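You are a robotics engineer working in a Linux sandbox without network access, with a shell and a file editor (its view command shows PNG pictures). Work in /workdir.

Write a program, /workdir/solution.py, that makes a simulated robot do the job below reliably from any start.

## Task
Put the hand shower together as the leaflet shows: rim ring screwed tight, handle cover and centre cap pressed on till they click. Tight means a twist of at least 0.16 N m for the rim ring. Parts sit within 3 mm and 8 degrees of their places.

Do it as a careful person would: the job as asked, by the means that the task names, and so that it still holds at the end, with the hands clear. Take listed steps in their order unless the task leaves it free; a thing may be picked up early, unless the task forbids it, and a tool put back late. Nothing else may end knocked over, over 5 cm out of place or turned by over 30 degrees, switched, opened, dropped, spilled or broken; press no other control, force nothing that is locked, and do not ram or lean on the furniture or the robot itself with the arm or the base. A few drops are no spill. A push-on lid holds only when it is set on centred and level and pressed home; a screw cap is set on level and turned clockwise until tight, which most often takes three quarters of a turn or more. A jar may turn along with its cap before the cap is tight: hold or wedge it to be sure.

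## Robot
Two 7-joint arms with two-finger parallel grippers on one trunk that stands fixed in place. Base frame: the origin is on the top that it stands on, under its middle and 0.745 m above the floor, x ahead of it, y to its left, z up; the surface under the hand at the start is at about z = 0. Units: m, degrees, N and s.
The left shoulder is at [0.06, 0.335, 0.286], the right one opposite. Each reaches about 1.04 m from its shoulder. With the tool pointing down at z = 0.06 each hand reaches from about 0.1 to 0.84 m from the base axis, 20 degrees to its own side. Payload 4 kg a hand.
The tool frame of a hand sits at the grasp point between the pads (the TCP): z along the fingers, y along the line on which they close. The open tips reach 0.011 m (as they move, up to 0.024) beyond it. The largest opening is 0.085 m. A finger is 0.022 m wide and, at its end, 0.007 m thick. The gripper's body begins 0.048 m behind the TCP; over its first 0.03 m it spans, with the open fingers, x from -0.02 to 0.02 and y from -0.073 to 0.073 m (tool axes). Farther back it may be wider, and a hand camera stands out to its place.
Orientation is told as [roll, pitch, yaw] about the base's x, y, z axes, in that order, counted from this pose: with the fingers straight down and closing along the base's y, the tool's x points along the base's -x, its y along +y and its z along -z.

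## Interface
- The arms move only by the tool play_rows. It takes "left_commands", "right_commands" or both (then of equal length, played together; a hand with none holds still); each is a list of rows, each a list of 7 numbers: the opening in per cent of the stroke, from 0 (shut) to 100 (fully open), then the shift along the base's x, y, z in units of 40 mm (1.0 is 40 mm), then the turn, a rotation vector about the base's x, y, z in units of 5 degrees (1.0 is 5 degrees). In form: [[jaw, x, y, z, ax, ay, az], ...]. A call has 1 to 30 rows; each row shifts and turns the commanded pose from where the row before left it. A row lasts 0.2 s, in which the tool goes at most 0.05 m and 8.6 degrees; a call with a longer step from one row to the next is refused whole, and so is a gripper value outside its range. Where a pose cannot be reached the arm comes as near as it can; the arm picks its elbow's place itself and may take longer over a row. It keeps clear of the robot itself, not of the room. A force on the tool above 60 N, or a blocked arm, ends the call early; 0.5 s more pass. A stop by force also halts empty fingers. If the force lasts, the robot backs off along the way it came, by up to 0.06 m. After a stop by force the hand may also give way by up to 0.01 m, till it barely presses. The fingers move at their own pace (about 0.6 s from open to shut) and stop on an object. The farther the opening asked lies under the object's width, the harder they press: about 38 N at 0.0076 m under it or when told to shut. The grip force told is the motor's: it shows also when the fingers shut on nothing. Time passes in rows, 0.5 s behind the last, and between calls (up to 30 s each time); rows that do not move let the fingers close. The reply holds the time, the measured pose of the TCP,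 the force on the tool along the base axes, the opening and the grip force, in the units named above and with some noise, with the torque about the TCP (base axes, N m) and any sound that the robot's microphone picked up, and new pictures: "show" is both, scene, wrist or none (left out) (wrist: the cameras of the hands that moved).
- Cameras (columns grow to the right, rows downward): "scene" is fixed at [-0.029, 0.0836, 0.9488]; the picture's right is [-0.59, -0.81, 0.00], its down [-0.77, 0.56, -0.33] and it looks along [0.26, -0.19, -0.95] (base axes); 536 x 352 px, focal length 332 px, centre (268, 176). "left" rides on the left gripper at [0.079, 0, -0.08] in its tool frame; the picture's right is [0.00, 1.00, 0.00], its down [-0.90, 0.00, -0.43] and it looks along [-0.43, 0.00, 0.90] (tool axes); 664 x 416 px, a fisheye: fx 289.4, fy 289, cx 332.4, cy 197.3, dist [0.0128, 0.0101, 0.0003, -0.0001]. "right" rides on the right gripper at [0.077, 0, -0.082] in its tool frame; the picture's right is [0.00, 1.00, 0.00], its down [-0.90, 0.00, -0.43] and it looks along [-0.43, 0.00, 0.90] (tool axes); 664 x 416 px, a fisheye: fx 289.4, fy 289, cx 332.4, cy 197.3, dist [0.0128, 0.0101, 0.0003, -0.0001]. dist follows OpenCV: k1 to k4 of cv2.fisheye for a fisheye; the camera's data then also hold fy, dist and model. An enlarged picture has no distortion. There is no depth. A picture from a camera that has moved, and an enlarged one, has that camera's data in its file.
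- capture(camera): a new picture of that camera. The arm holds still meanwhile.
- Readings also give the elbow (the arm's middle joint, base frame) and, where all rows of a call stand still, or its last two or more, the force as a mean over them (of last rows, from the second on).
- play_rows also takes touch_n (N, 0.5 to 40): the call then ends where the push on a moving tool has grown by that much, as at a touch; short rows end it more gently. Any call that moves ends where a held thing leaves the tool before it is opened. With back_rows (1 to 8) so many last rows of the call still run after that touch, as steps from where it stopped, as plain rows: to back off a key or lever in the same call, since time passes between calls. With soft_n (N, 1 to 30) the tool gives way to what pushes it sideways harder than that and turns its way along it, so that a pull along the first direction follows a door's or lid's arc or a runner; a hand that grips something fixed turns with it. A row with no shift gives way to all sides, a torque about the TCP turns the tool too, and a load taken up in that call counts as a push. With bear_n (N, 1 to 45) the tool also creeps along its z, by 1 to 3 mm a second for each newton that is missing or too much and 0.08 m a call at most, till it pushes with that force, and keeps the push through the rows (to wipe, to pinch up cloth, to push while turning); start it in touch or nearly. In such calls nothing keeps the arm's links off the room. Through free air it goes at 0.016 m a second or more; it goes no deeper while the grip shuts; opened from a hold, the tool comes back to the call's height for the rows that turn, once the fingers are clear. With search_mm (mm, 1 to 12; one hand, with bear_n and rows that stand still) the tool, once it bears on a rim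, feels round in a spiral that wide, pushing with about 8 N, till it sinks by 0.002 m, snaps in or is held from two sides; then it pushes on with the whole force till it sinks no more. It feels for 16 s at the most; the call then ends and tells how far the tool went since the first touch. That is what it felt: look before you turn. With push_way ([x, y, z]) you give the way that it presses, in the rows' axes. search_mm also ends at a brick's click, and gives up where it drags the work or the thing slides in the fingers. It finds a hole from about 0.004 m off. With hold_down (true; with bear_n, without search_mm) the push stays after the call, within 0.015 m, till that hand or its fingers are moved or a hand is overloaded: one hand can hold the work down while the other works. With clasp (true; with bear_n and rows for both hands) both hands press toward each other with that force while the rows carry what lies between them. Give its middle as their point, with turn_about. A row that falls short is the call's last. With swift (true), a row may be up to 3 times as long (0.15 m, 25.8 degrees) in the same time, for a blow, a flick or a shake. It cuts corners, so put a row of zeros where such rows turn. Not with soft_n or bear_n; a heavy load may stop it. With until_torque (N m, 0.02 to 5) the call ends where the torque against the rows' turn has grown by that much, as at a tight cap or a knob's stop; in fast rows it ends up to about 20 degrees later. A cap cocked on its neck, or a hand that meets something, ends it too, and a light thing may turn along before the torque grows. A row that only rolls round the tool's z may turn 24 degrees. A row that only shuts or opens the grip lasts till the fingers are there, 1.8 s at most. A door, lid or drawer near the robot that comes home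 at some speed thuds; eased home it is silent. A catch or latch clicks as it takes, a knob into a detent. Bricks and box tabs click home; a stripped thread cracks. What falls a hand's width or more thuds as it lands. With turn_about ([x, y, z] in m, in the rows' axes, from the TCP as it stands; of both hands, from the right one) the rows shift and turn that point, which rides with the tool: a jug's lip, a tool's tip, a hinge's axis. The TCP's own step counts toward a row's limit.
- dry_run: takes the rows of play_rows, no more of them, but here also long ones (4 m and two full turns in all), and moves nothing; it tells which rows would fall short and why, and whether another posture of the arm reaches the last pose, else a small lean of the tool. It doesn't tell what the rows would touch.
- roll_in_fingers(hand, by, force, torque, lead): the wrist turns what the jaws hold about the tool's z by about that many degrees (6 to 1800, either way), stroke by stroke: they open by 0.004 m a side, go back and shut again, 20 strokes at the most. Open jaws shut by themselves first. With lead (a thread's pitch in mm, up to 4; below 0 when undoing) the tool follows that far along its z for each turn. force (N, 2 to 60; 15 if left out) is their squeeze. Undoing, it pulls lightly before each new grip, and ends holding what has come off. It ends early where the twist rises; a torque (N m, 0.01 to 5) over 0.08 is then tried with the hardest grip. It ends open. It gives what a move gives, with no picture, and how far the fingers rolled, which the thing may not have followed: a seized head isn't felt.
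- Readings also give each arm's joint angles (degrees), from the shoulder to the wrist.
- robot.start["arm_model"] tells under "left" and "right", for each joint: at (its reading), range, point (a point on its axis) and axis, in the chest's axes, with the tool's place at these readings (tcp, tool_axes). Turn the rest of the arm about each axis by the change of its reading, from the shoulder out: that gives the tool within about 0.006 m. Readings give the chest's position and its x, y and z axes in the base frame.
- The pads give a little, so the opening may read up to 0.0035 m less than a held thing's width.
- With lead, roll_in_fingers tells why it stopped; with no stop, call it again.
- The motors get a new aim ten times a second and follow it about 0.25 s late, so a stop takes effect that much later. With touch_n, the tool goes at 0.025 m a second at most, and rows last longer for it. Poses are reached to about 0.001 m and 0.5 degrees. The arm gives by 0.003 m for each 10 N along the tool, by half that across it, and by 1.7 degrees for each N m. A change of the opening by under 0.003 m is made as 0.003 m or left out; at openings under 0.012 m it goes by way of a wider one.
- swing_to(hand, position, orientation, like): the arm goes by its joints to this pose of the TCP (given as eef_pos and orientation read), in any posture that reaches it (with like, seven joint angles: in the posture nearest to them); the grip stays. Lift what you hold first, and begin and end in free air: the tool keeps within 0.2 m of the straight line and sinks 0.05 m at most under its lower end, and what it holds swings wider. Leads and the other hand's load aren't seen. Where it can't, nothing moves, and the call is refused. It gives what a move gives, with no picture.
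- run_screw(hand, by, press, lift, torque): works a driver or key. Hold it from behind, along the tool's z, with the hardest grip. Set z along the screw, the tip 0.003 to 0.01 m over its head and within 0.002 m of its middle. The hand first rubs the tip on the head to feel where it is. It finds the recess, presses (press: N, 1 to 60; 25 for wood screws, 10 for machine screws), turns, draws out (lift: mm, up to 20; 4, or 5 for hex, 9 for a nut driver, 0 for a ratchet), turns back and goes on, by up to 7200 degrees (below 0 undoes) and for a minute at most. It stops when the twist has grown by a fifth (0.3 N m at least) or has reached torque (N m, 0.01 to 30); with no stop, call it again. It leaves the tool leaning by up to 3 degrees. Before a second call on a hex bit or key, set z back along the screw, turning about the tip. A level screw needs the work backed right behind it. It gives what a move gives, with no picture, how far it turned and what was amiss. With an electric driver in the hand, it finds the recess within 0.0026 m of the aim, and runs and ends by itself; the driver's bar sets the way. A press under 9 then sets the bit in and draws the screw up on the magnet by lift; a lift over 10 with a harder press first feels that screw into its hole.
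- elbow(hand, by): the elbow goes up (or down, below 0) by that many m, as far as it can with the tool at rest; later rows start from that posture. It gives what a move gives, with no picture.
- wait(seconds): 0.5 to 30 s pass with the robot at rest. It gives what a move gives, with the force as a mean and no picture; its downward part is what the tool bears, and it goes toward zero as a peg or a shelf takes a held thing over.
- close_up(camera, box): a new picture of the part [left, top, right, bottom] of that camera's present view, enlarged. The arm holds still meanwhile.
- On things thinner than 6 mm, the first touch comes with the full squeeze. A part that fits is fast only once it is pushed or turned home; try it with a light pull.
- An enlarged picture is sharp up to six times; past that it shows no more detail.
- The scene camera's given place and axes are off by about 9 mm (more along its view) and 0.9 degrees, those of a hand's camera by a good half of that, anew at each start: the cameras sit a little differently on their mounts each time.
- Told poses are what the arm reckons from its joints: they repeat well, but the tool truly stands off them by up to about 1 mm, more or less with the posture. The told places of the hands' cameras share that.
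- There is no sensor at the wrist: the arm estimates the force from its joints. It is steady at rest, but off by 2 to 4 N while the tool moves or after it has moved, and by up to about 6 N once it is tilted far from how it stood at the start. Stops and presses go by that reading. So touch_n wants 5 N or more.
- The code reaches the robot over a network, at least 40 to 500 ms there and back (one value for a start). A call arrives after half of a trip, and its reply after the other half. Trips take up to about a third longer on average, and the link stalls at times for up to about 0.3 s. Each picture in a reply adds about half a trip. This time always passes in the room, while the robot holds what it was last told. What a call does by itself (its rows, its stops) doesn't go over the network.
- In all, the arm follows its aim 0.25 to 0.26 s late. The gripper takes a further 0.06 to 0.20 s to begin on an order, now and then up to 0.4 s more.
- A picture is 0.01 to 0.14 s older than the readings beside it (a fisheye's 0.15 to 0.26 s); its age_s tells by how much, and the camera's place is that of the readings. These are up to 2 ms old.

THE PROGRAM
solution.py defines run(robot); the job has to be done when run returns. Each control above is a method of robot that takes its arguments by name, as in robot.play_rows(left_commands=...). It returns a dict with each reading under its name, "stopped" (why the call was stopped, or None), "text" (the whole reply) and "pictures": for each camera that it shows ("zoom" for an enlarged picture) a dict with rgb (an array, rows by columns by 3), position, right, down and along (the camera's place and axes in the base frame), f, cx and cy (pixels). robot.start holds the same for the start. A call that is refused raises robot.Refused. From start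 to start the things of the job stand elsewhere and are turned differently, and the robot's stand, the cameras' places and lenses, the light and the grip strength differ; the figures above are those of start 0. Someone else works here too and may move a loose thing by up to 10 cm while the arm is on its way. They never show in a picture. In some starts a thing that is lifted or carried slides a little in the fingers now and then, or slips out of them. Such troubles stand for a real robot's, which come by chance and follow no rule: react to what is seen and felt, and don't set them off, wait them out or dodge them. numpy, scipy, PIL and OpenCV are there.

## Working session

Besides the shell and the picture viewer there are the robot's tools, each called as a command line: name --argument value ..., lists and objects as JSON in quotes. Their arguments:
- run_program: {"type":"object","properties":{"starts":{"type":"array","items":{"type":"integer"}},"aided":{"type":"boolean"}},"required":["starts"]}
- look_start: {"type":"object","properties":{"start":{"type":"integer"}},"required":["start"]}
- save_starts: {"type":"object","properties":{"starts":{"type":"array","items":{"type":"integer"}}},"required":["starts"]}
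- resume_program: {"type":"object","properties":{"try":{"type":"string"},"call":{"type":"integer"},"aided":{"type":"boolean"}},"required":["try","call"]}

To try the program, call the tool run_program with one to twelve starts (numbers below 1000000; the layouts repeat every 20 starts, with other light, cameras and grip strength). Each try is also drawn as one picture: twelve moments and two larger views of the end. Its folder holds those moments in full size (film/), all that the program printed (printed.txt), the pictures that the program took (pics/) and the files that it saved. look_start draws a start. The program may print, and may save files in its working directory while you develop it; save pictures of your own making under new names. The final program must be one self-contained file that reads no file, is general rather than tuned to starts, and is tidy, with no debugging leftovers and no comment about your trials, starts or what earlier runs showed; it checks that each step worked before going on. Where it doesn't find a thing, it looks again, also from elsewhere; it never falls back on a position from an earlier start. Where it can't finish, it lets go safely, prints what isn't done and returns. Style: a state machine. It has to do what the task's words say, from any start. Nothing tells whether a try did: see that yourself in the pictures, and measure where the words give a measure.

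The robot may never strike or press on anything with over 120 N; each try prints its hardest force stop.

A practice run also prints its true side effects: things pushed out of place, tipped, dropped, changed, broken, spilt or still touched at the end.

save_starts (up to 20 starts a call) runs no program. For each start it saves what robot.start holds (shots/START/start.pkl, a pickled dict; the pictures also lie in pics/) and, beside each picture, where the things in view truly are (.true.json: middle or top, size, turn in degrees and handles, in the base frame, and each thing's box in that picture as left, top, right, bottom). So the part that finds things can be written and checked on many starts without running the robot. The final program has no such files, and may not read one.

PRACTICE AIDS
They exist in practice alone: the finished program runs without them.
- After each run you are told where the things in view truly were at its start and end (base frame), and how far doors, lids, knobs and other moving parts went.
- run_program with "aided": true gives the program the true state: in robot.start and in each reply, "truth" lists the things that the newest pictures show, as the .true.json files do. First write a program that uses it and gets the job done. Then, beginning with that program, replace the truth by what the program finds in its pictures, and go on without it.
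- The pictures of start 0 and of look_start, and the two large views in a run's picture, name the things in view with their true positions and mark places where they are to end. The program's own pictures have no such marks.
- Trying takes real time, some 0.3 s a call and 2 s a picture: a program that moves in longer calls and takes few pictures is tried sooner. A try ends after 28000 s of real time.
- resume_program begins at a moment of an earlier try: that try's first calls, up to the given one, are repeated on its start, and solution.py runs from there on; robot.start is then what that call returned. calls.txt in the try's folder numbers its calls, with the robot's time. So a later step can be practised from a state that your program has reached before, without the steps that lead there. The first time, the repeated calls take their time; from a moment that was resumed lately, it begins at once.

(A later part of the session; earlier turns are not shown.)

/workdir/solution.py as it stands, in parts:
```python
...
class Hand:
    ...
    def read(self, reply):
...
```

View /workdir/v/a.png

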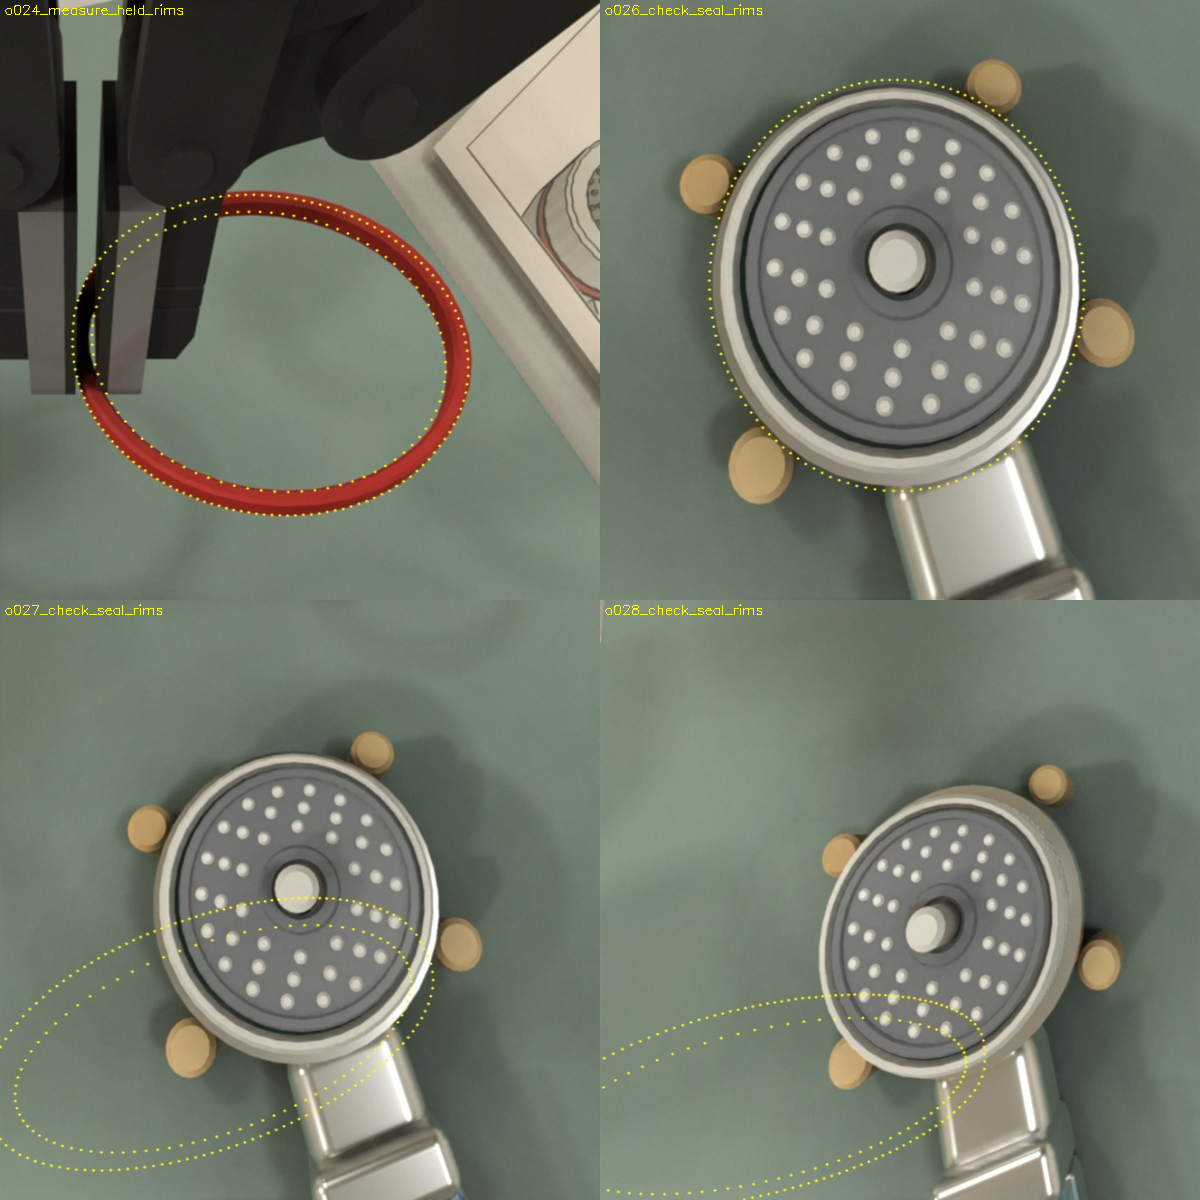

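```bash
cd /workdir && cat src/20_picture.py && sed -n 140,240p src/30_fit.py && ./build.sh final && python3 - <<'EOF'
import ast,re,collections
s=open('solution.py').read(); t=ast.parse(s)
words=collections.Counter(re.findall(r'\w+',s))
names=set()
for n in ast.walk(t):
    if isinstance(n,(ast.FunctionDef,ast.ClassDef)): names.add(n.name)
    if isinstance(n,ast.alias): names.add(n.asname or n.name)
    if isinstance(n,ast.Name) and isinstance(n.ctx,ast.Store): names.add(n.id)
    if isinstance(n,ast.Attribute) and isinstance(n.ctx,ast.Store): names.add(n.attr)
print('used once:',[n for n in names if words[n]<2]); print('longest line',max(map(len,s.split('\n'))), sum(len(l)>130 for l in s.split('\n')))
EOF
```

```text
# ---------------------------------------------------------------- pictures

BOARD_COLOUR = np.array([0.315, 0.355, 0.330])


def ramp(value, low, high):
    return np.clip((value - low) / (high - low), 0.0, 1.0)


def shade_of(rgb, name):
    """One aspect of a white-balanced picture, as an image with one or more channels."""
    r, g, b = np.moveaxis(rgb, -1, 0)
    total = r + g + b + 12.0
    red, green, blue = (r - g) / total, (g - (r + b) / 2) / total, (b - r) / total
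    channels = {
        'any': lambda: [np.log(total), 4 * red, 4 * blue],
        'light': lambda: [np.log(total)],
        'grey': lambda: [ramp(np.abs(green) + np.abs(red) / 2, 0.045, 0.015)],
        'board': lambda: [ramp(green, 0.008, 0.023) * ramp(red, 0.03, 0.01)],
        'orange': lambda: [ramp(red, 0.08, 0.19)],
        'red': lambda: [ramp(red, 0.12, 0.30)],
        'pale red': lambda: [ramp(red, 0.02, 0.06) * ramp(green, 0.003, -0.012)],
        'green': lambda: [ramp(green, 0.07, 0.14)],
        'blue': lambda: [ramp(blue - 2 * green, 0.10, 0.26)],
        'sky': lambda: [ramp(blue, 0.025, 0.10) * ramp(green, -0.03, -0.005)],
        'pale sky': lambda: [ramp(blue, 0.021, 0.052) * ramp(green, -0.03, -0.005)],
    }[name]()
    return np.stack(channels, axis=-1).astype(np.float32)


def blurred(image, sigma):
    return cv2.GaussianBlur(image, (0, 0), sigma).reshape(image.shape)


def sample(image, pixels):
    """The image's channels at these (column, row) places; the border continues outward."""
    rows, columns = pixels[..., 1], pixels[..., 0]
    return np.stack([map_coordinates(image[..., c], [rows, columns], order=1, mode='nearest')
                     for c in range(image.shape[2])], axis=-1)


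def edge_field(shade, sigma, signed):
    """Per pixel a vector up to 1 long: down the slope if signed, else at twice the slope's angle."""
    down, right = np.gradient(blurred(shade, sigma) * sigma, axis=(0, 1))
    power = (right ** 2 + down ** 2).sum(axis=2, keepdims=True)
    if signed:
        return -np.concatenate([right, down], axis=2) / np.sqrt(power + 0.06 ** 2)
    parts = [(right ** 2 - down ** 2).sum(axis=2), (2 * right * down).sum(axis=2)]
    return np.stack(parts, axis=-1) / (power + 0.025 ** 2)


class Picture:
    """A picture with its camera. `mount` corrects the told place and axes, `tint` the colours."""

    def __init__(self, data, mount=None, tint=None):
        self.rgb = np.asarray(data['rgb'])
        self.f, self.fy = data['f'], data.get('fy') or data['f']
        self.cx, self.cy = data['cx'], data['cy']
        self.dist = data['dist'] if data.get('model') == 'fisheye' else None
        self.told_place = np.array(data['position'], float)
        self.told_axes = np.array([data['right'], data['down'], data['along']], float).T
        self.tint = np.ones(3) if tint is None else tint
        self.shades = {}
        self.correct(mount)

    def correct(self, mount):
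        mount = np.zeros(6) if mount is None else mount
        self.place = self.told_place + self.told_axes @ mount[:3]
        self.axes = self.told_axes @ Rotation.from_rotvec(mount[3:]).as_matrix()

    def tinted(self, tint):
        other = copy(self)
        other.tint, other.shades = np.array(tint, float), {}
        return other

    def project(self, points):
        x, y, z = np.moveaxis((points - self.place) @ self.axes, -1, 0)
        if self.dist is None:
            scale = 1.0 / np.maximum(z, 1e-6)
        else:
            radius = np.hypot(x, y) + 1e-12
            angle = np.arctan2(radius, z)
            scale = angle * (1 + sum(k * angle ** (2 * i + 2) for i, k in enumerate(self.dist))) / radius
        return np.stack([self.cx + self.f * x * scale, self.cy + self.fy * y * scale], axis=-1)

    def shows(self, pixels):
        return ((pixels >= 1) & (pixels <= np.array(self.rgb.shape[1::-1]) - 2)).all(axis=-1)

    def scale(self, point):
        """Pixels per metre, across the line of sight, at this point."""
        ends = self.project(np.array([point, point + MM * self.axes[:, 0]]))
        return float(np.linalg.norm(ends[1] - ends[0])) / MM

    def colours(self, points):
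        return sample(self.rgb.astype(np.float32), self.project(points)) * self.tint

    def shade(self, name):
        if name not in self.shades:
            self.shades[name] = shade_of(blurred(self.rgb.astype(np.float32), 0.8) * self.tint, name)
        return self.shades[name]
    return [Pose(poses[index].centre + shifts[score[index].argmax()], poses[index].turn) for index in np.argsort(-score.max(axis=1))]


def sweep(pictures, shape, poses, reach, pitch):
    return ranked(pictures, shape, poses, reach, pitch)[0]


@dataclass
class Match:
    """Points of a shape, and the edges of one picture that were found across from them."""
    picture: Picture
    points: np.ndarray
    normals: np.ndarray
    targets: np.ndarray
    weights: np.ndarray
    scale: float

    def misses(self, pose):
        pixels = self.picture.project(pose.carry(self.points))
        return ((pixels - self.targets) * self.normals).sum(axis=1) / self.scale


def match(picture, shape, pose, reach):
    scale = float(np.clip(picture.scale(pose.centre), 0.1 / MM, 30 / MM))
    sigma = max(0.8, 0.15 * MM * scale)
    steps = np.arange(-np.ceil(2 * reach * scale) - 2, np.ceil(2 * reach * scale) + 3) / 2
    smooth = {name: blurred(picture.shade(name), sigma) for name in {e.shade for e in shape}}
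    found = []
    for edge in shape:
        points, pixels, normals = traced(picture, edge, pose)
        profile = sample(smooth[edge.shade], pixels[:, None] + steps[None, :, None] * normals[:, None])
        slope = np.gradient(profile, axis=1) * 2 * np.hypot(sigma, 1.5)
        strength = np.linalg.norm(slope, axis=2) if edge.shade == 'any' else np.maximum(-slope[..., 0], 0.0)
        peaked = (strength[:, 1:-1] >= strength[:, :-2]) & (strength[:, 1:-1] > strength[:, 2:])
        merit = peaked * np.sqrt(strength[:, 1:-1]) * np.exp(-0.5 * (steps[1:-1] / (0.8 * reach * scale)) ** 2)
        index, rows = merit.argmax(axis=1) + 1, np.arange(len(points))
        before, peak, after = (strength[rows, index + k] for k in (-1, 0, 1))
        offset = steps[index] + np.clip(0.25 * (after - before) / (2 * peak - before - after + 1e-9), -0.5, 0.5)
        weights = ramp(peak, 0.012, 0.05) * (merit.max(axis=1) > 0) * picture.shows(pixels)
        found.append((points, normals, pixels + offset[:, None] * normals, weights))
    return Match(picture, *(np.concatenate(column) for column in zip(*found)), scale)


@dataclass
class Sighting:
    pose: Pose
    support: float
    matches: list


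def settle(pictures, shape, start, spread, reaches=(1.2, 0.7, 0.5), frame=Rotation.identity()):
    """Fits the pose to the edges. `spread` (mm and degrees) is how far each of its six parts may give."""
    spread = np.array(spread, float) * [MM, MM, MM, 1.0, 1.0, 1.0]
    free = spread > 0
    give = np.zeros(free.sum())

    def posed(values):
        change = np.zeros(6)
        change[free] = values * spread[free]
        return start.nudged(change, frame)

    for reach in reaches:
        matches = [match(picture, shape, posed(give), reach * MM) for picture in pictures]

        def misfit(values):
            pose = posed(values)
            return np.concatenate([m.misses(pose) * m.weights / (0.3 * reach * MM) for m in matches] + [values])

        give = least_squares(misfit, give, loss='cauchy', max_nfev=15).x
    pose = posed(give)
    close = [m.weights * (np.abs(m.misses(pose)) < max(0.35 * MM, 0.8 / m.scale)) for m in matches]
    return Sighting(pose, float(np.concatenate(close).mean()), matches)


def along_sight(picture, pose, distances):
    """The pose moved nearer and farther (mm) along the camera's line of sight."""
    sight = (pose.centre - picture.place) / np.linalg.norm(pose.centre - picture.place)
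    return [Pose(pose.centre + sight * distance * MM, pose.turn) for distance in distances]


def bundle(pictures, shape, pose):
    """The camera's mount and the shape's level place that agree best with all pictures."""
    matches = []
    for picture in pictures:
        rough = sweep([picture], shape, along_sight(picture, pose, range(-15, 16, 3)), 20, 0.8)
        rough = sweep([picture], shape, along_sight(picture, rough, range(-3, 4)), 1.2, 0.2)
        matches += settle([picture], shape, rough, (2, 2, 2, 0, 0, 0), (0.5, 0.4)).matches

    def misfit(values):
        for picture in pictures:
            picture.correct(values[:6])
        placed = Pose(pose.centre + at(values[6:], 0.0), pose.turn)
        return np.concatenate([m.misses(placed) * m.weights / MM for m in matches]
                              + [values[:3] / (4 * MM), values[3:6] / np.radians(0.5)])

    values = least_squares(misfit, np.zeros(8), loss='soft_l1', x_scale=MM).x
    misfit(values)
    return values[:6], settle(pictures, shape, Pose(pose.centre + at(values[6:], 0.0), pose.turn), (1, 1, 0, 0, 0, 0), (0.5,))
1745 solution.py
used once: ['survey', 'check_seal', 'approach', 'align', 'insert', 'press', 'tighten', 'recover', 'find_board', 'pick', 'check']
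longest line 135 5
```

```bash
cd /workdir && rm -rf src_051 && cp -r src src_051 && cmp solution.py final.py && grep -c "development hooks" solution.py
```

```text
0
```

run_program --starts '[177,178,179,180,181,182,184,185,186,187,188,189]'

```text
start 177: the program ran to its end; ended at 758 s after 332 calls; force stops 0; side effects: none; picture: runs/051_start177/film.png
truly, at the start (base frame, m): bead cartridge middle [0.544, -0.347, 0.02], turned 161.0 degrees; swirl wheel middle [0.128, 0.045, 0.012], turned -103.0 degrees; spreader plate middle [0.361, -0.052, 0.016], turned 158.0 degrees; nozzle plate middle [0.315, 0.004, 0.018], turned -45.0 degrees; rim seal middle [0.177, -0.014, 0.022], turned -45.0 degrees; handle cover middle [0.303, -0.226, 0.019], turned 87.0 degrees; rim ring middle [0.406, -0.351, 0.019], turned -85.0 degrees; centre cap middle [0.472, -0.194, 0.018], turned -165.0 degrees; hand shower leaflet middle [0.524, 0.044, 0.133], turned -45.0 degrees; shower body middle [0.376, -0.178, 0.033], turned -45.0 degrees; hand shower board middle [0.368, -0.141, 0.015], turned -45.0 degrees; blue pyjama top middle [0.794, -0.28, 0.039], its own corners (two of the hem, then the upper outer ends) [[0.778, -0.468, 0.002], [0.981, -0.263, 0.002], [0.859, -0.246, 0.047], [0.758, -0.34, 0.047]], the middle of its top edge [0.866, -0.35, 0.047], 43% lying open; folded pyjama top middle [0.804, -0.288, 0.01], turned -46.0 degrees
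truly, at the end (base frame, m): bead cartridge middle [0.398, -0.2, 0.025], turned 136.0 degrees; swirl wheel middle [0.329, -0.132, 0.022], turned 82.0 degrees; spreader plate middle [0.329, -0.131, 0.03], turned 35.0 degrees; nozzle plate middle [0.329, -0.131, 0.04], turned -125.0 degrees; rim seal middle [0.329, -0.131, 0.034], turned -127.0 degrees; handle cover middle [0.397, -0.199, 0.03], turned 136.0 degrees; rim ring middle [0.329, -0.131, 0.043], turned 118.0 degrees; centre cap middle [0.329, -0.131, 0.053], turned -73.0 degrees
spreader plate: it slipped out of the fingers
The hand shower is assembled.

start 178: the program ran to its end; ended at 566 s after 300 calls; force stops 0; side effects: none; picture: runs/051_start178/film.png
truly, at the start (base frame, m): bead cartridge middle [0.444, -0.099, 0.021], turned -15.0 degrees; swirl wheel middle [0.24, 0.112, 0.016], turned 160.0 degrees; spreader plate middle [0.177, -0.108, 0.016], turned -132.0 degrees; nozzle plate middle [0.342, -0.015, 0.018], turned -108.0 degrees; rim seal middle [0.177, -0.014, 0.022], turned -45.0 degrees; handle cover middle [0.558, -0.339, 0.019], turned 152.0 degrees; rim ring middle [0.376, -0.286, 0.019], turned 53.0 degrees; centre cap middle [0.496, -0.18, 0.018], turned -106.0 degrees; hand shower leaflet middle [0.544, 0.035, 0.133], turned -45.0 degrees; shower body middle [0.376, -0.178, 0.033], turned -45.0 degrees; hand shower board middle [0.368, -0.141, 0.015], turned -45.0 degrees
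truly, at the end (base frame, m): bead cartridge middle [0.396, -0.199, 0.025], turned -45.0 degrees; swirl wheel middle [0.329, -0.131, 0.022], turned 53.0 degrees; spreader plate middle [0.329, -0.131, 0.03], turned -171.0 degrees; nozzle plate middle [0.33, -0.13, 0.04], turned -146.0 degrees; rim seal middle [0.329, -0.13, 0.034], turned -127.0 degrees; handle cover middle [0.397, -0.198, 0.03], turned 135.0 degrees; rim ring middle [0.329, -0.131, 0.043], turned 111.0 degrees; centre cap middle [0.329, -0.131, 0.053], turned -14.0 degrees
The hand shower is assembled.

start 179: the program ran to its end; ended at 545 s after 314 calls; force stops 0; side effects: none; picture: runs/051_start179/film.png
truly, at the start (base frame, m): bead cartridge middle [0.503, -0.36, 0.021], turned 86.0 degrees; swirl wheel middle [0.216, 0.103, 0.016], turned -24.0 degrees; spreader plate middle [0.287, -0.192, 0.016], turned -138.0 degrees; nozzle plate middle [0.335, -0.001, 0.018], turned -157.0 degrees; rim seal middle [0.177, -0.014, 0.022], turned -45.0 degrees; handle cover middle [0.475, -0.279, 0.019], turned 72.0 degrees; rim ring middle [0.433, -0.076, 0.019], turned 33.0 degrees; centre cap middle [0.585, -0.325, 0.018], turned 64.0 degrees; hand shower leaflet middle [0.537, 0.041, 0.133], turned -44.0 degrees; shower body middle [0.376, -0.178, 0.033], turned -45.0 degrees; hand shower board middle [0.368, -0.141, 0.015], turned -45.0 degrees
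truly, at the end (base frame, m): bead cartridge middle [0.397, -0.198, 0.024], turned -44.0 degrees; swirl wheel middle [0.329, -0.131, 0.022], turned -127.0 degrees; spreader plate middle [0.329, -0.131, 0.03], turned -116.0 degrees; nozzle plate middle [0.329, -0.131, 0.04], turned 65.0 degrees; rim seal middle [0.329, -0.131, 0.034], turned -128.0 degrees; handle cover middle [0.397, -0.199, 0.03], turned -45.0 degrees; rim ring middle [0.329, -0.131, 0.043], turned 108.0 degrees; centre cap middle [0.329, -0.131, 0.053], turned 161.0 degrees
The hand shower is assembled.

start 180: the program ran to its end; ended at 697 s after 347 calls; force stops 1, the hardest at 60 N; side effects: none; picture: runs/051_start180/film.png
truly, at the start (base frame, m): bead cartridge middle [0.158, -0.166, 0.02], turned 94.0 degrees; swirl wheel middle [0.133, 0.158, 0.015], turned -165.0 degrees; spreader plate middle [0.313, -0.067, 0.016], turned -22.0 degrees; nozzle plate middle [0.146, 0.093, 0.018], turned 9.0 degrees; rim seal middle [0.215, 0.165, 0.022], turned -90.0 degrees; handle cover middle [0.26, -0.25, 0.019], turned 142.0 degrees; rim ring middle [0.151, 0.008, 0.019], turned -88.0 degrees; centre cap middle [0.174, -0.232, 0.018], turned 179.0 degrees; hand shower leaflet middle [0.506, -0.041, 0.133], turned -90.0 degrees; blue pyjama top middle [0.464, -0.46, 0.039], its own corners (two of the hem, then the upper outer ends) [[0.32, -0.581, 0.002], [0.608, -0.58, 0.002], [0.534, -0.481, 0.047], [0.396, -0.476, 0.047]], the middle of its top edge [0.465, -0.56, 0.047], 43% lying open; folded pyjama top middle [0.464, -0.472, 0.01], turned -91.0 degrees; hand shower board middle [0.26, -0.06, 0.015], turned -90.0 degrees; shower body middle [0.24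, -0.092, 0.033], turned -90.0 degrees
truly, at the end (base frame, m): bead cartridge middle [0.24, -0.121, 0.024], turned 91.0 degrees; swirl wheel middle [0.241, -0.025, 0.022], turned -146.0 degrees; spreader plate middle [0.241, -0.025, 0.03], turned 95.0 degrees; nozzle plate middle [0.241, -0.025, 0.04], turned -55.0 degrees; rim seal middle [0.24, -0.024, 0.034], turned -90.0 degrees; handle cover middle [0.241, -0.121, 0.03], turned 90.0 degrees; rim ring middle [0.241, -0.025, 0.043], turned -141.0 degrees; centre cap middle [0.241, -0.025, 0.053], turned -89.0 degrees; blue pyjama top middle [0.464, -0.46, 0.039], its own corners (two of the hem, then the upper outer ends) [[0.32, -0.581, 0.002], [0.608, -0.58, 0.002], [0.534, -0.481, 0.047], [0.396, -0.476, 0.047]], the middle of its top edge [0.465, -0.56, 0.047], 43% lying open; folded pyjama top middle [0.464, -0.472, 0.01], turned -91.0 degrees
swirl wheel: the fingers did not close on it
The hand shower is assembled.

start 181: the program ran to its end; ended at 599 s after 327 calls; force stops 0; side effects: none; picture: runs/051_start181/film.png
truly, at the start (base frame, m): bead cartridge middle [0.524, -0.223, 0.02], turned -129.0 degrees; swirl wheel middle [0.21, 0.067, 0.016], turned 165.0 degrees; spreader plate middle [0.289, -0.238, 0.016], turned 139.0 degrees; nozzle plate middle [0.323, 0.013, 0.018], turned -60.0 degrees; rim seal middle [0.177, -0.014, 0.022], turned -45.0 degrees; handle cover middle [0.552, -0.299, 0.019], turned -141.0 degrees; rim ring middle [0.374, -0.303, 0.019], turned 79.0 degrees; centre cap middle [0.491, -0.166, 0.018], turned 2.0 degrees; hand shower leaflet middle [0.53, 0.044, 0.133], turned -47.0 degrees; shower body middle [0.376, -0.178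, 0.033], turned -45.0 degrees; hand shower board middle [0.368, -0.142, 0.015], turned -45.0 degrees
truly, at the end (base frame, m): bead cartridge middle [0.395, -0.198, 0.025], turned 135.0 degrees; swirl wheel middle [0.329, -0.13, 0.022], turned 67.0 degrees; spreader plate middle [0.328, -0.131, 0.03], turned -171.0 degrees; nozzle plate middle [0.328, -0.131, 0.04], turned 163.0 degrees; rim seal middle [0.329, -0.13, 0.034], turned -129.0 degrees; handle cover middle [0.396, -0.198, 0.03], turned 135.0 degrees; rim ring middle [0.328, -0.131, 0.043], turned 134.0 degrees; centre cap middle [0.328, -0.131, 0.053], turned 115.0 degrees
handle cover: the fingers did not close on it
handle cover: it is not where it was seen
The hand shower is assembled.

start 182: the program ran to its end; ended at 644 s after 344 calls; force stops 0; side effects: none; picture: runs/051_start182/film.png
truly, at the start (base frame, m): bead cartridge middle [0.326, -0.339, 0.02], turned 37.0 degrees; swirl wheel middle [0.187, 0.099, 0.013], turned 145.0 degrees; spreader plate middle [0.163, -0.175, 0.016], turned 135.0 degrees; nozzle plate middle [0.251, -0.052, 0.018], turned 100.0 degrees; rim seal middle [0.141, -0.05, 0.022], turned -45.0 degrees; handle cover middle [0.426, -0.355, 0.019], turned 41.0 degrees; rim ring middle [0.344, -0.081, 0.019], turned 121.0 degrees; centre cap middle [0.476, -0.217, 0.018], turned 155.0 degrees; hand shower leaflet middle [0.522, -0.013, 0.133], turned -46.0 degrees; shower body middle [0.341, -0.214, 0.033], turned -45.0 degrees; hand shower board middle [0.332, -0.177, 0.015], turned -45.0 degrees
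truly, at the end (base frame, m): bead cartridge middle [0.362, -0.234, 0.025], turned -44.0 degrees; swirl wheel middle [0.293, -0.167, 0.022], turned -36.0 degrees; spreader plate middle [0.293, -0.167, 0.03], turned -151.0 degrees; nozzle plate middle [0.293, -0.167, 0.04], turned 95.0 degrees; rim seal middle [0.293, -0.167, 0.034], turned -34.0 degrees; handle cover middle [0.361, -0.234, 0.03], turned -44.0 degrees; rim ring middle [0.293, -0.167, 0.043], turned 59.0 degrees; centre cap middle [0.293, -0.167, 0.053], turned 75.0 degrees
handle cover: the fingers did not close on it
handle cover: it is not where it was seen
The hand shower is assembled.

start 184: the program ran to its end; ended at 651 s after 340 calls; force stops 0; side effects: none; picture: runs/051_start184/film.png
truly, at the start (base frame, m): bead cartridge middle [0.433, -0.344, 0.021], turned -52.0 degrees; swirl wheel middle [0.253, 0.153, 0.014], turned -97.0 degrees; spreader plate middle [0.27, -0.091, 0.016], turned 27.0 degrees; nozzle plate middle [0.299, 0.009, 0.018], turned -67.0 degrees; rim seal middle [0.177, -0.014, 0.022], turned -45.0 degrees; handle cover middle [0.57, -0.272, 0.019], turned 126.0 degrees; rim ring middle [0.33, -0.254, 0.019], turned 75.0 degrees; centre cap middle [0.395, -0.108, 0.018], turned 7.0 degrees; hand shower leaflet middle [0.55, 0.041, 0.133], turned -45.0 degrees; shower body middle [0.376, -0.178, 0.033], turned -45.0 degrees; hand shower board middle [0.368, -0.141, 0.015], turned -45.0 degrees
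truly, at the end (base frame, m): bead cartridge middle [0.398, -0.199, 0.025], turned -45.0 degrees; swirl wheel middle [0.33, -0.131, 0.022], turned -173.0 degrees; spreader plate middle [0.33, -0.131, 0.03], turned -7.0 degrees; nozzle plate middle [0.33, -0.131, 0.04], turned -158.0 degrees; rim seal middle [0.33, -0.131, 0.034], turned -129.0 degrees; handle cover middle [0.398, -0.199, 0.03], turned 135.0 degrees; rim ring middle [0.329, -0.131, 0.043], turned 123.0 degrees; centre cap middle [0.329, -0.131, 0.053], turned 55.0 degrees
rim ring: it is not where it was seen
The hand shower is assembled.

start 185: the program ran to its end; ended at 612 s after 323 calls; force stops 0; side effects: none; picture: runs/051_start185/film.png
truly, at the start (base frame, m): bead cartridge middle [0.494, -0.391, 0.02], turned 137.0 degrees; swirl wheel middle [0.17, 0.074, 0.015], turned -132.0 degrees; spreader plate middle [0.244, -0.104, 0.016], turned 91.0 degrees; nozzle plate middle [0.363, -0.045, 0.018], turned -64.0 degrees; rim seal middle [0.177, -0.014, 0.022], turned -45.0 degrees; handle cover middle [0.528, -0.302, 0.019], turned -106.0 degrees; rim ring middle [0.385, -0.335, 0.019], turned 128.0 degrees; centre cap middle [0.503, -0.171, 0.018], turned -150.0 degrees; hand shower leaflet middle [0.53, 0.048, 0.133], turned -47.0 degrees; shower body middle [0.376, -0.178, 0.033], turned -45.0 degrees; hand shower board middle [0.368, -0.141, 0.015], turned -45.0 degrees; blue pyjama top middle [0.794, -0.28, 0.039], its own corners (two of the hem, then the upper outer ends) [[0.778, -0.468, 0.002], [0.981, -0.263, 0.002], [0.859, -0.246, 0.047], [0.758, -0.34, 0.047]], the middle of its top edge [0.866, -0.35, 0.047], 43% lying open
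truly, at the end (base frame, m): bead cartridge middle [0.397, -0.197, 0.024], turned 135.0 degrees; swirl wheel middle [0.329, -0.132, 0.022], turned 112.0 degrees; spreader plate middle [0.329, -0.131, 0.03], turned 81.0 degrees; nozzle plate middle [0.329, -0.131, 0.04], turned -140.0 degrees; rim seal middle [0.329, -0.131, 0.034], turned -128.0 degrees; handle cover middle [0.397, -0.199, 0.03], turned 135.0 degrees; rim ring middle [0.329, -0.131, 0.043], turned -178.0 degrees; centre cap middle [0.329, -0.131, 0.053], turned -37.0 degrees
spreader plate: it is not where it was seen
The hand shower is assembled.

start 186: the program ran to its end; ended at 690 s after 339 calls; force stops 0; side effects: none; picture: runs/051_start186/film.png
truly, at the start (base frame, m): bead cartridge middle [0.45, -0.197, 0.021], turned 120.0 degrees; swirl wheel middle [0.229, 0.1, 0.016], turned 36.0 degrees; spreader plate middle [0.346, -0.087, 0.016], turned -121.0 degrees; nozzle plate middle [0.198, -0.161, 0.018], turned -64.0 degrees; rim seal middle [0.141, -0.05, 0.022], turned -45.0 degrees; handle cover middle [0.508, -0.299, 0.019], turned -104.0 degrees; rim ring middle [0.374, -0.374, 0.019], turned 72.0 degrees; centre cap middle [0.268, -0.254, 0.018], turned 56.0 degrees; hand shower leaflet middle [0.516, -0.004, 0.133], turned -46.0 degrees; shower body middle [0.341, -0.214, 0.033], turned -45.0 degrees; hand shower board middle [0.332, -0.177, 0.015], turned -45.0 degrees
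truly, at the end (base frame, m): spreader plate middle [0.293, -0.166, 0.03], turned -159.0 degrees; nozzle plate middle [0.294, -0.166, 0.04], turned -39.0 degrees; rim seal middle [0.294, -0.166, 0.034], turned -34.0 degrees; handle cover middle [0.362, -0.234, 0.03], turned 135.0 degrees; rim ring middle [0.294, -0.167, 0.043], turned 180.0 degrees; centre cap middle [0.294, -0.167, 0.053], turned 136.0 degrees
swirl wheel: it slipped out of the fingers
nozzle plate: the fingers did not close on it
nozzle plate: it is not where it was seen
The hand shower is assembled.

start 187: the program ran to its end; ended at 618 s after 297 calls; force stops 0; side effects: none; picture: runs/051_start187/film.png
truly, at the start (base frame, m): bead cartridge middle [0.471, -0.153, 0.021], turned 137.0 degrees; swirl wheel middle [0.24, 0.102, 0.016], turned 148.0 degrees; spreader plate middle [0.192, -0.118, 0.016], turned 153.0 degrees; nozzle plate middle [0.32, -0.244, 0.018], turned -48.0 degrees; rim seal middle [0.177, -0.014, 0.022], turned -45.0 degrees; handle cover middle [0.436, -0.349, 0.019], turned 88.0 degrees; rim ring middle [0.34, -0.011, 0.019], turned -68.0 degrees; centre cap middle [0.258, -0.186, 0.018], turned 163.0 degrees; hand shower leaflet middle [0.547, 0.022, 0.133], turned -45.0 degrees; hand shower board middle [0.368, -0.141, 0.015], turned -45.0 degrees; shower body middle [0.376, -0.178, 0.033], turned -45.0 degrees; blue pyjama top middle [0.794, -0.28, 0.039], its own corners (two of the hem, then the upper outer ends) [[0.778, -0.468, 0.002], [0.981, -0.263, 0.002], [0.859, -0.246, 0.047], [0.758, -0.34, 0.047]], the middle of its top edge [0.866, -0.35, 0.047], 43% lying open
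truly, at the end (base frame, m): bead cartridge middle [0.397, -0.199, 0.025], turned 136.0 degrees; swirl wheel middle [0.329, -0.131, 0.022], turned 55.0 degrees; spreader plate middle [0.329, -0.131, 0.03], turned 109.0 degrees; nozzle plate middle [0.329, -0.131, 0.04], turned 16.0 degrees; rim seal middle [0.329, -0.131, 0.034], turned -142.0 degrees; handle cover middle [0.397, -0.199, 0.03], turned 135.0 degrees; rim ring middle [0.329, -0.131, 0.043], turned -104.0 degrees; centre cap middle [0.329, -0.131, 0.053], turned 170.0 degrees
The hand shower is assembled.

start 188: the program ran to its end; ended at 741 s after 328 calls; force stops 0; side effects: none; picture: runs/051_start188/film.png
truly, at the start (base frame, m): bead cartridge middle [0.345, -0.268, 0.02], turned -15.0 degrees; swirl wheel middle [0.269, 0.137, 0.015], turned 88.0 degrees; spreader plate middle [0.299, -0.028, 0.016], turned 110.0 degrees; nozzle plate middle [0.387, -0.064, 0.018], turned 154.0 degrees; rim seal middle [0.177, -0.014, 0.022], turned -45.0 degrees; handle cover middle [0.499, -0.146, 0.019], turned 28.0 degrees; rim ring middle [0.563, -0.248, 0.019], turned 148.0 degrees; centre cap middle [0.433, -0.337, 0.018], turned -10.0 degrees; hand shower leaflet middle [0.544, 0.035, 0.133], turned -45.0 degrees; shower body middle [0.376, -0.178, 0.033], turned -45.0 degrees; hand shower board middle [0.368, -0.141, 0.015], turned -45.0 degrees
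truly, at the end (base frame, m): swirl wheel middle [0.329, -0.131, 0.022], turned 167.0 degrees; spreader plate middle [0.329, -0.131, 0.03], turned 76.0 degrees; nozzle plate middle [0.329, -0.131, 0.04], turned 114.0 degrees; rim seal middle [0.33, -0.131, 0.034], turned -28.0 degrees; handle cover middle [0.397, -0.199, 0.03], turned 135.0 degrees; rim ring middle [0.329, -0.131, 0.043], turned -137.0 degrees; centre cap middle [0.329, -0.131, 0.053], turned 87.0 degrees
bead cartridge: it slipped out of the fingers
swirl wheel: it slipped out of the fingers
The hand shower is assembled.

start 189: the program ran to its end; ended at 588 s after 326 calls; force stops 0; side effects: none; picture: runs/051_start189/film.png
truly, at the start (base frame, m): bead cartridge middle [0.389, -0.279, 0.021], turned -45.0 degrees; swirl wheel middle [0.282, 0.141, 0.011], turned 1.0 degrees; spreader plate middle [0.443, -0.083, 0.016], turned -46.0 degrees; nozzle plate middle [0.312, -0.035, 0.018], turned -156.0 degrees; rim seal middle [0.177, -0.014, 0.022], turned -45.0 degrees; handle cover middle [0.599, -0.261, 0.019], turned 178.0 degrees; rim ring middle [0.22, -0.1, 0.019], turned -152.0 degrees; centre cap middle [0.409, -0.052, 0.018], turned 61.0 degrees; hand shower leaflet middle [0.546, 0.038, 0.133], turned -45.0 degrees; hand shower board middle [0.368, -0.141, 0.015], turned -45.0 degrees; shower body middle [0.376, -0.178, 0.033], turned -45.0 degrees
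truly, at the end (base frame, m): bead cartridge middle [0.395, -0.198, 0.025], turned -44.0 degrees; swirl wheel middle [0.328, -0.13, 0.022], turned 95.0 degrees; spreader plate middle [0.327, -0.13, 0.03], turned -134.0 degrees; nozzle plate middle [0.328, -0.13, 0.04], turned -166.0 degrees; rim seal middle [0.329, -0.13, 0.034], turned -115.0 degrees; handle cover middle [0.396, -0.198, 0.03], turned 136.0 degrees; rim ring middle [0.328, -0.13, 0.043], turned -112.0 degrees; centre cap middle [0.328, -0.13, 0.053], turned 1.0 degrees
The hand shower is assembled.
```

```bash
cd /workdir; ls runs/051_start180 | head; grep -n -i -E "stop|force" runs/051_start180/calls.txt | head; sed -n 1,5p runs/051_start180/calls.txt; ls runs/051_start188/pics | head -40 | tr '\n' ' '; cat runs/051_start180/printed.txt
```

```text
calls.txt
film
film.png
pics
printed.txt
solution.py
1 1.1 s play_rows
2 2.6 s play_rows
3 3.5 s play_rows
4 11.7 s swing_to
5 23.6 s swing_to
000_left.json 000_left.png 000_right.json 000_right.png 000_scene.json 000_scene.png 009_left.json 009_left.png 012_zoom.json 012_zoom.png 014_zoom.json 014_zoom.png 017_zoom.json 017_zoom.png 020_zoom.json 020_zoom.png 023_left.json 023_left.png 026_zoom.json 026_zoom.png 046_left.json 046_left.png 050_zoom.json 050_zoom.png 061_zoom.json 061_zoom.png 062_zoom.json 062_zoom.png 081_zoom.json 081_zoom.png 096_zoom.json 096_zoom.png 097_zoom.json 097_zoom.png 131_zoom.json 131_zoom.png 133_zoom.json 133_zoom.png 152_left.json 152_left.png swirl wheel: the fingers did not close on it
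The hand shower is assembled.
```

View /workdir/runs/051_start180/film.png

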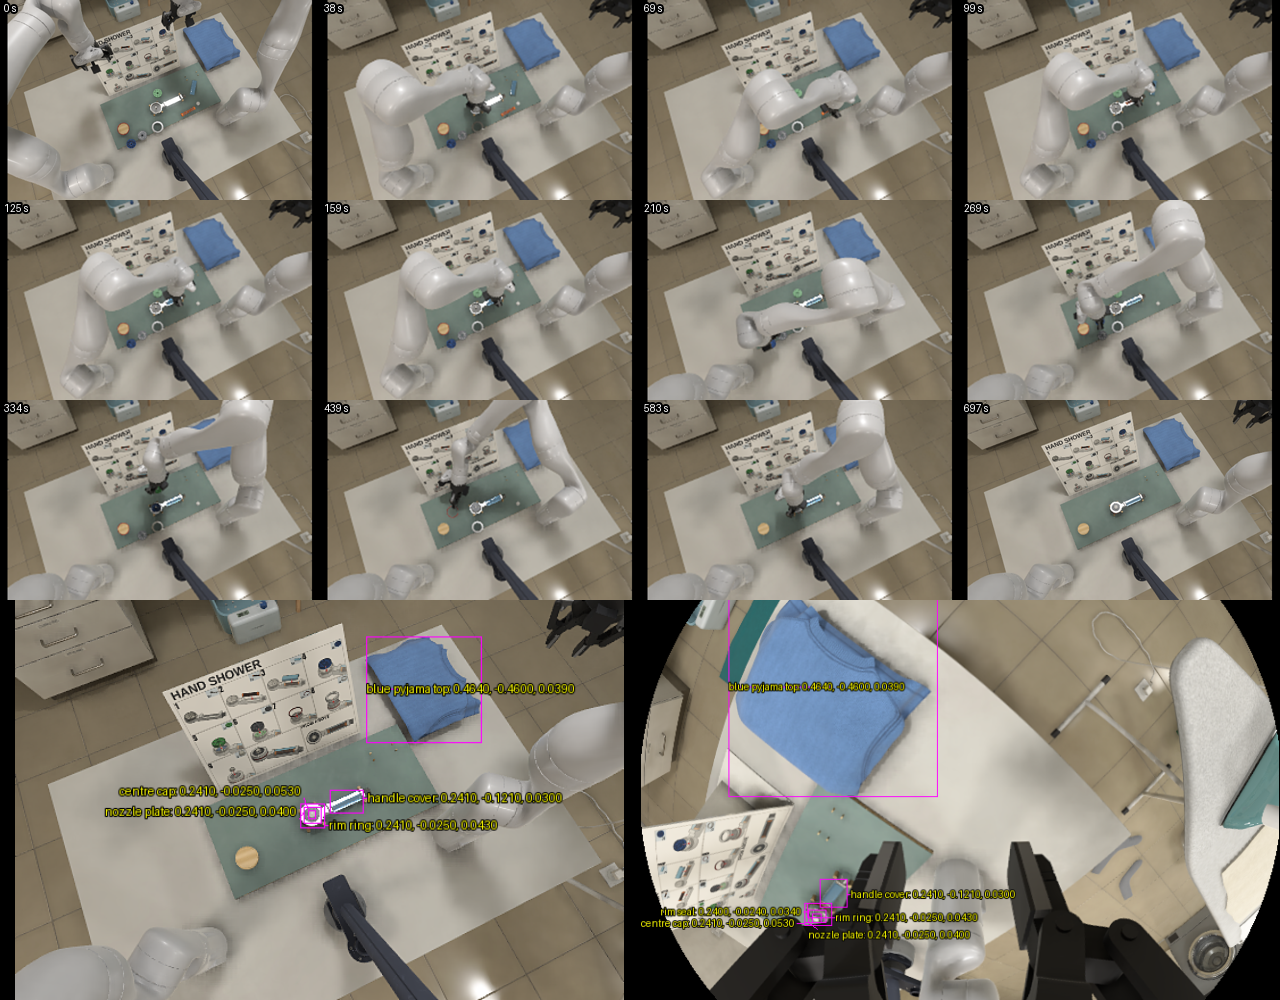

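```bash
cd /workdir && cmp solution.py final.py && wc -l solution.py && ls runs | tail -14 && ls runs/051_start188/pics | tail -50 && cat runs/051_start188/printed.txt | tail -40
```

```text
1745 solution.py
050_start175
050_start176
051_start177
051_start178
051_start179
051_start180
051_start181
051_start182
051_start184
051_start185
051_start186
051_start187
051_start188
051_start189
152_left.json
152_left.png
154_zoom.json
154_zoom.png
167_zoom.json
167_zoom.png
168_zoom.json
168_zoom.png
186_zoom.json
186_zoom.png
199_zoom.json
199_zoom.png
200_zoom.json
200_zoom.png
218_zoom.json
218_zoom.png
231_zoom.json
231_zoom.png
232_zoom.json
232_zoom.png
249_zoom.json
249_zoom.png
271_zoom.json
271_zoom.png
284_zoom.json
284_zoom.png
285_zoom.json
285_zoom.png
293_zoom.json
293_zoom.png
299_zoom.json
299_zoom.png
301_zoom.json
301_zoom.png
303_zoom.json
303_zoom.png
305_zoom.json
305_zoom.png
308_zoom.json
308_zoom.png
320_zoom.json
320_zoom.png
321_zoom.json
321_zoom.png
341_zoom.json
341_zoom.png
354_zoom.json
354_zoom.png
355_zoom.json
355_zoom.png
bead cartridge: it slipped out of the fingers
swirl wheel: it slipped out of the fingers
The hand shower is assembled.
```

```bash
cd /workdir && ls runs/051_start186/pics | tail -60 | tr '\n' ' ' && cat runs/051_start186/printed.txt | tail -40; echo ----; cat runs/051_start180/printed.txt | tail -40; ls runs/051_start180
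```

```text
060_zoom.json 060_zoom.png 062_zoom.json 062_zoom.png 065_zoom.json 065_zoom.png 079_zoom.json 079_zoom.png 080_zoom.json 080_zoom.png 110_zoom.json 110_zoom.png 125_right.json 125_right.png 127_zoom.json 127_zoom.png 141_zoom.json 141_zoom.png 142_zoom.json 142_zoom.png 163_zoom.json 163_zoom.png 176_zoom.json 176_zoom.png 177_zoom.json 177_zoom.png 198_zoom.json 198_zoom.png 213_zoom.json 213_zoom.png 217_left.json 217_left.png 219_zoom.json 219_zoom.png 232_zoom.json 232_zoom.png 233_zoom.json 233_zoom.png 255_zoom.json 255_zoom.png 273_zoom.json 273_zoom.png 283_zoom.json 283_zoom.png 284_zoom.json 284_zoom.png 295_zoom.json 295_zoom.png 301_zoom.json 301_zoom.png 314_zoom.json 314_zoom.png 315_zoom.json 315_zoom.png 335_zoom.json 335_zoom.png 347_zoom.json 347_zoom.png 348_zoom.json 348_zoom.png swirl wheel: it slipped out of the fingers
nozzle plate: the fingers did not close on it
nozzle plate: it is not where it was seen
The hand shower is assembled.
----
swirl wheel: the fingers did not close on it
The hand shower is assembled.
calls.txt
film
film.png
pics
printed.txt
solution.py
```

```bash
cd /workdir && ls runs/051_start188/pics/*.png | xargs -n1 basename | tr '\n' ' '; echo; ls runs/051_start186/pics/*.png | xargs -n1 basename | tr '\n' ' '; echo; cat mont.py; sed -n 1,140p runs/051_start188/calls.txt | cut -c1-160
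```

```text
000_left.png 000_right.png 000_scene.png 009_left.png 012_zoom.png 014_zoom.png 017_zoom.png 020_zoom.png 023_left.png 026_zoom.png 046_left.png 050_zoom.png 061_zoom.png 062_zoom.png 081_zoom.png 096_zoom.png 097_zoom.png 131_zoom.png 133_zoom.png 152_left.png 154_zoom.png 167_zoom.png 168_zoom.png 186_zoom.png 199_zoom.png 200_zoom.png 218_zoom.png 231_zoom.png 232_zoom.png 249_zoom.png 271_zoom.png 284_zoom.png 285_zoom.png 293_zoom.png 299_zoom.png 301_zoom.png 303_zoom.png 305_zoom.png 308_zoom.png 320_zoom.png 321_zoom.png 341_zoom.png 354_zoom.png 355_zoom.png 
000_left.png 000_right.png 000_scene.png 009_left.png 012_zoom.png 014_zoom.png 017_zoom.png 019_zoom.png 022_left.png 025_zoom.png 035_zoom.png 036_zoom.png 055_zoom.png 057_zoom.png 060_zoom.png 062_zoom.png 065_zoom.png 079_zoom.png 080_zoom.png 110_zoom.png 125_right.png 127_zoom.png 141_zoom.png 142_zoom.png 163_zoom.png 176_zoom.png 177_zoom.png 198_zoom.png 213_zoom.png 217_left.png 219_zoom.png 232_zoom.png 233_zoom.png 255_zoom.png 273_zoom.png 283_zoom.png 284_zoom.png 295_zoom.png 301_zoom.png 314_zoom.png 315_zoom.png 335_zoom.png 347_zoom.png 348_zoom.png 
import sys,cv2,numpy as np
def mont(files,out,cols=3,size=520,flip=True):
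    ims=[]
    for f in files:
        i=cv2.imread(f) if isinstance(f,str) else f
        if flip: i=i[::-1,::-1]
        s=size/max(i.shape[:2]); i=cv2.resize(i,None,fx=s,fy=s,interpolation=cv2.INTER_AREA if s<1 else cv2.INTER_CUBIC)
        i=np.ascontiguousarray(i)
        if isinstance(f,str): cv2.putText(i,f.split('/')[-1][:-4],(4,14),0,0.45,(0,255,255),1)
        ims.append(i)
    h=max(i.shape[0] for i in ims); w=max(i.shape[1] for i in ims)
    ims=[cv2.copyMakeBorder(i,0,h-i.shape[0],0,w-i.shape[1],0) for i in ims]
    while len(ims)%cols: ims.append(np.zeros_like(ims[0]))
    cv2.imwrite(out,np.vstack([np.hstack(ims[r:r+cols]) for r in range(0,len(ims),cols)]))
if __name__=='__main__':
    mont(sys.argv[4:],'/workdir/v/'+sys.argv[1]+'.png',int(sys.argv[2]),int(sys.argv[3]))
1 1.0 s play_rows
2 2.3 s play_rows
3 3.5 s play_rows
4 11.9 s swing_to
5 23.8 s swing_to
6 25.4 s play_rows
7 25.9 s capture
8 31.1 s play_rows
9 31.5 s close_up
10 35.6 s play_rows
11 36.1 s close_up
12 39.9 s play_rows
13 40.4 s close_up
14 44.2 s play_rows
15 44.6 s close_up
16 50.5 s play_rows
17 51.0 s capture
18 60.5 s play_rows
19 61.0 s close_up
20 62.6 s play_rows
21 64.8 s play_rows
22 66.1 s play_rows
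23 67.5 s play_rows
24 68.9 s play_rows
25 70.2 s play_rows
26 72.8 s play_rows
27 75.0 s play_rows
28 76.7 s play_rows
29 78.1 s play_rows
30 80.2 s play_rows
31 81.7 s wait
32 83.4 s play_rows
33 84.6 s play_rows
34 88.2 s play_rows
35 88.6 s capture
36 98.6 s play_rows
37 99.1 s close_up
38 101.2 s play_rows
39 103.2 s play_rows
40 104.6 s play_rows
41 107.1 s play_rows
42 109.1 s play_rows
43 110.9 s play_rows
44 112.3 s play_rows
45 113.8 s play_rows
46 114.3 s close_up
47 115.1 s close_up
48 117.2 s play_rows
49 119.0 s play_rows
50 123.9 s play_rows
51 126.0 s play_rows
52 127.6 s play_rows
53 129.1 s play_rows
54 130.5 s play_rows
55 131.9 s play_rows
56 133.2 s play_rows
57 134.6 s play_rows
58 136.0 s play_rows
59 141.6 s play_rows
60 143.1 s play_rows
61 147.2 s play_rows
62 147.6 s close_up
63 150.0 s play_rows
64 152.2 s play_rows
65 153.6 s play_rows
66 154.9 s play_rows
67 156.3 s play_rows
68 157.7 s play_rows
69 160.5 s play_rows
70 162.6 s play_rows
71 164.4 s play_rows
72 165.7 s play_rows
73 169.7 s play_rows
74 170.2 s close_up
75 171.1 s close_up
76 173.0 s play_rows
77 175.0 s play_rows
78 176.3 s play_rows
79 177.7 s play_rows
80 179.0 s play_rows
81 182.2 s play_rows
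82 184.2 s play_rows
83 185.8 s play_rows
84 187.3 s play_rows
85 188.7 s play_rows
86 190.1 s play_rows
87 191.4 s play_rows
88 192.8 s play_rows
89 194.2 s play_rows
90 199.3 s play_rows
91 200.9 s play_rows
92 202.4 s play_rows
93 204.0 s play_rows
94 205.6 s play_rows
95 207.1 s play_rows
96 208.5 s play_rows
97 209.9 s play_rows
98 211.2 s play_rows
99 212.6 s play_rows
100 214.0 s play_rows
101 219.1 s play_rows
102 220.6 s play_rows
103 224.2 s play_rows
104 224.7 s close_up
105 226.8 s play_rows
106 227.2 s close_up
107 242.4 s play_rows
108 244.8 s play_rows
109 246.2 s play_rows
110 247.7 s play_rows
111 249.1 s play_rows
112 250.5 s play_rows
113 253.4 s play_rows
114 255.8 s play_rows
115 257.5 s play_rows
116 259.1 s play_rows
117 261.7 s play_rows
118 263.2 s wait
119 264.9 s play_rows
120 266.1 s play_rows
121 270.2 s play_rows
122 270.7 s capture
123 277.3 s play_rows
124 277.7 s close_up
125 279.7 s play_rows
126 281.9 s play_rows
127 283.2 s play_rows
128 284.6 s play_rows
129 285.9 s play_rows
130 287.3 s play_rows
131 289.8 s play_rows
132 292.0 s play_rows
133 293.8 s play_rows
134 295.3 s play_rows
135 297.9 s play_rows
136 298.4 s close_up
137 299.2 s close_up
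138 301.0 s play_rows
139 302.6 s play_rows
140 303.9 s play_rows
```

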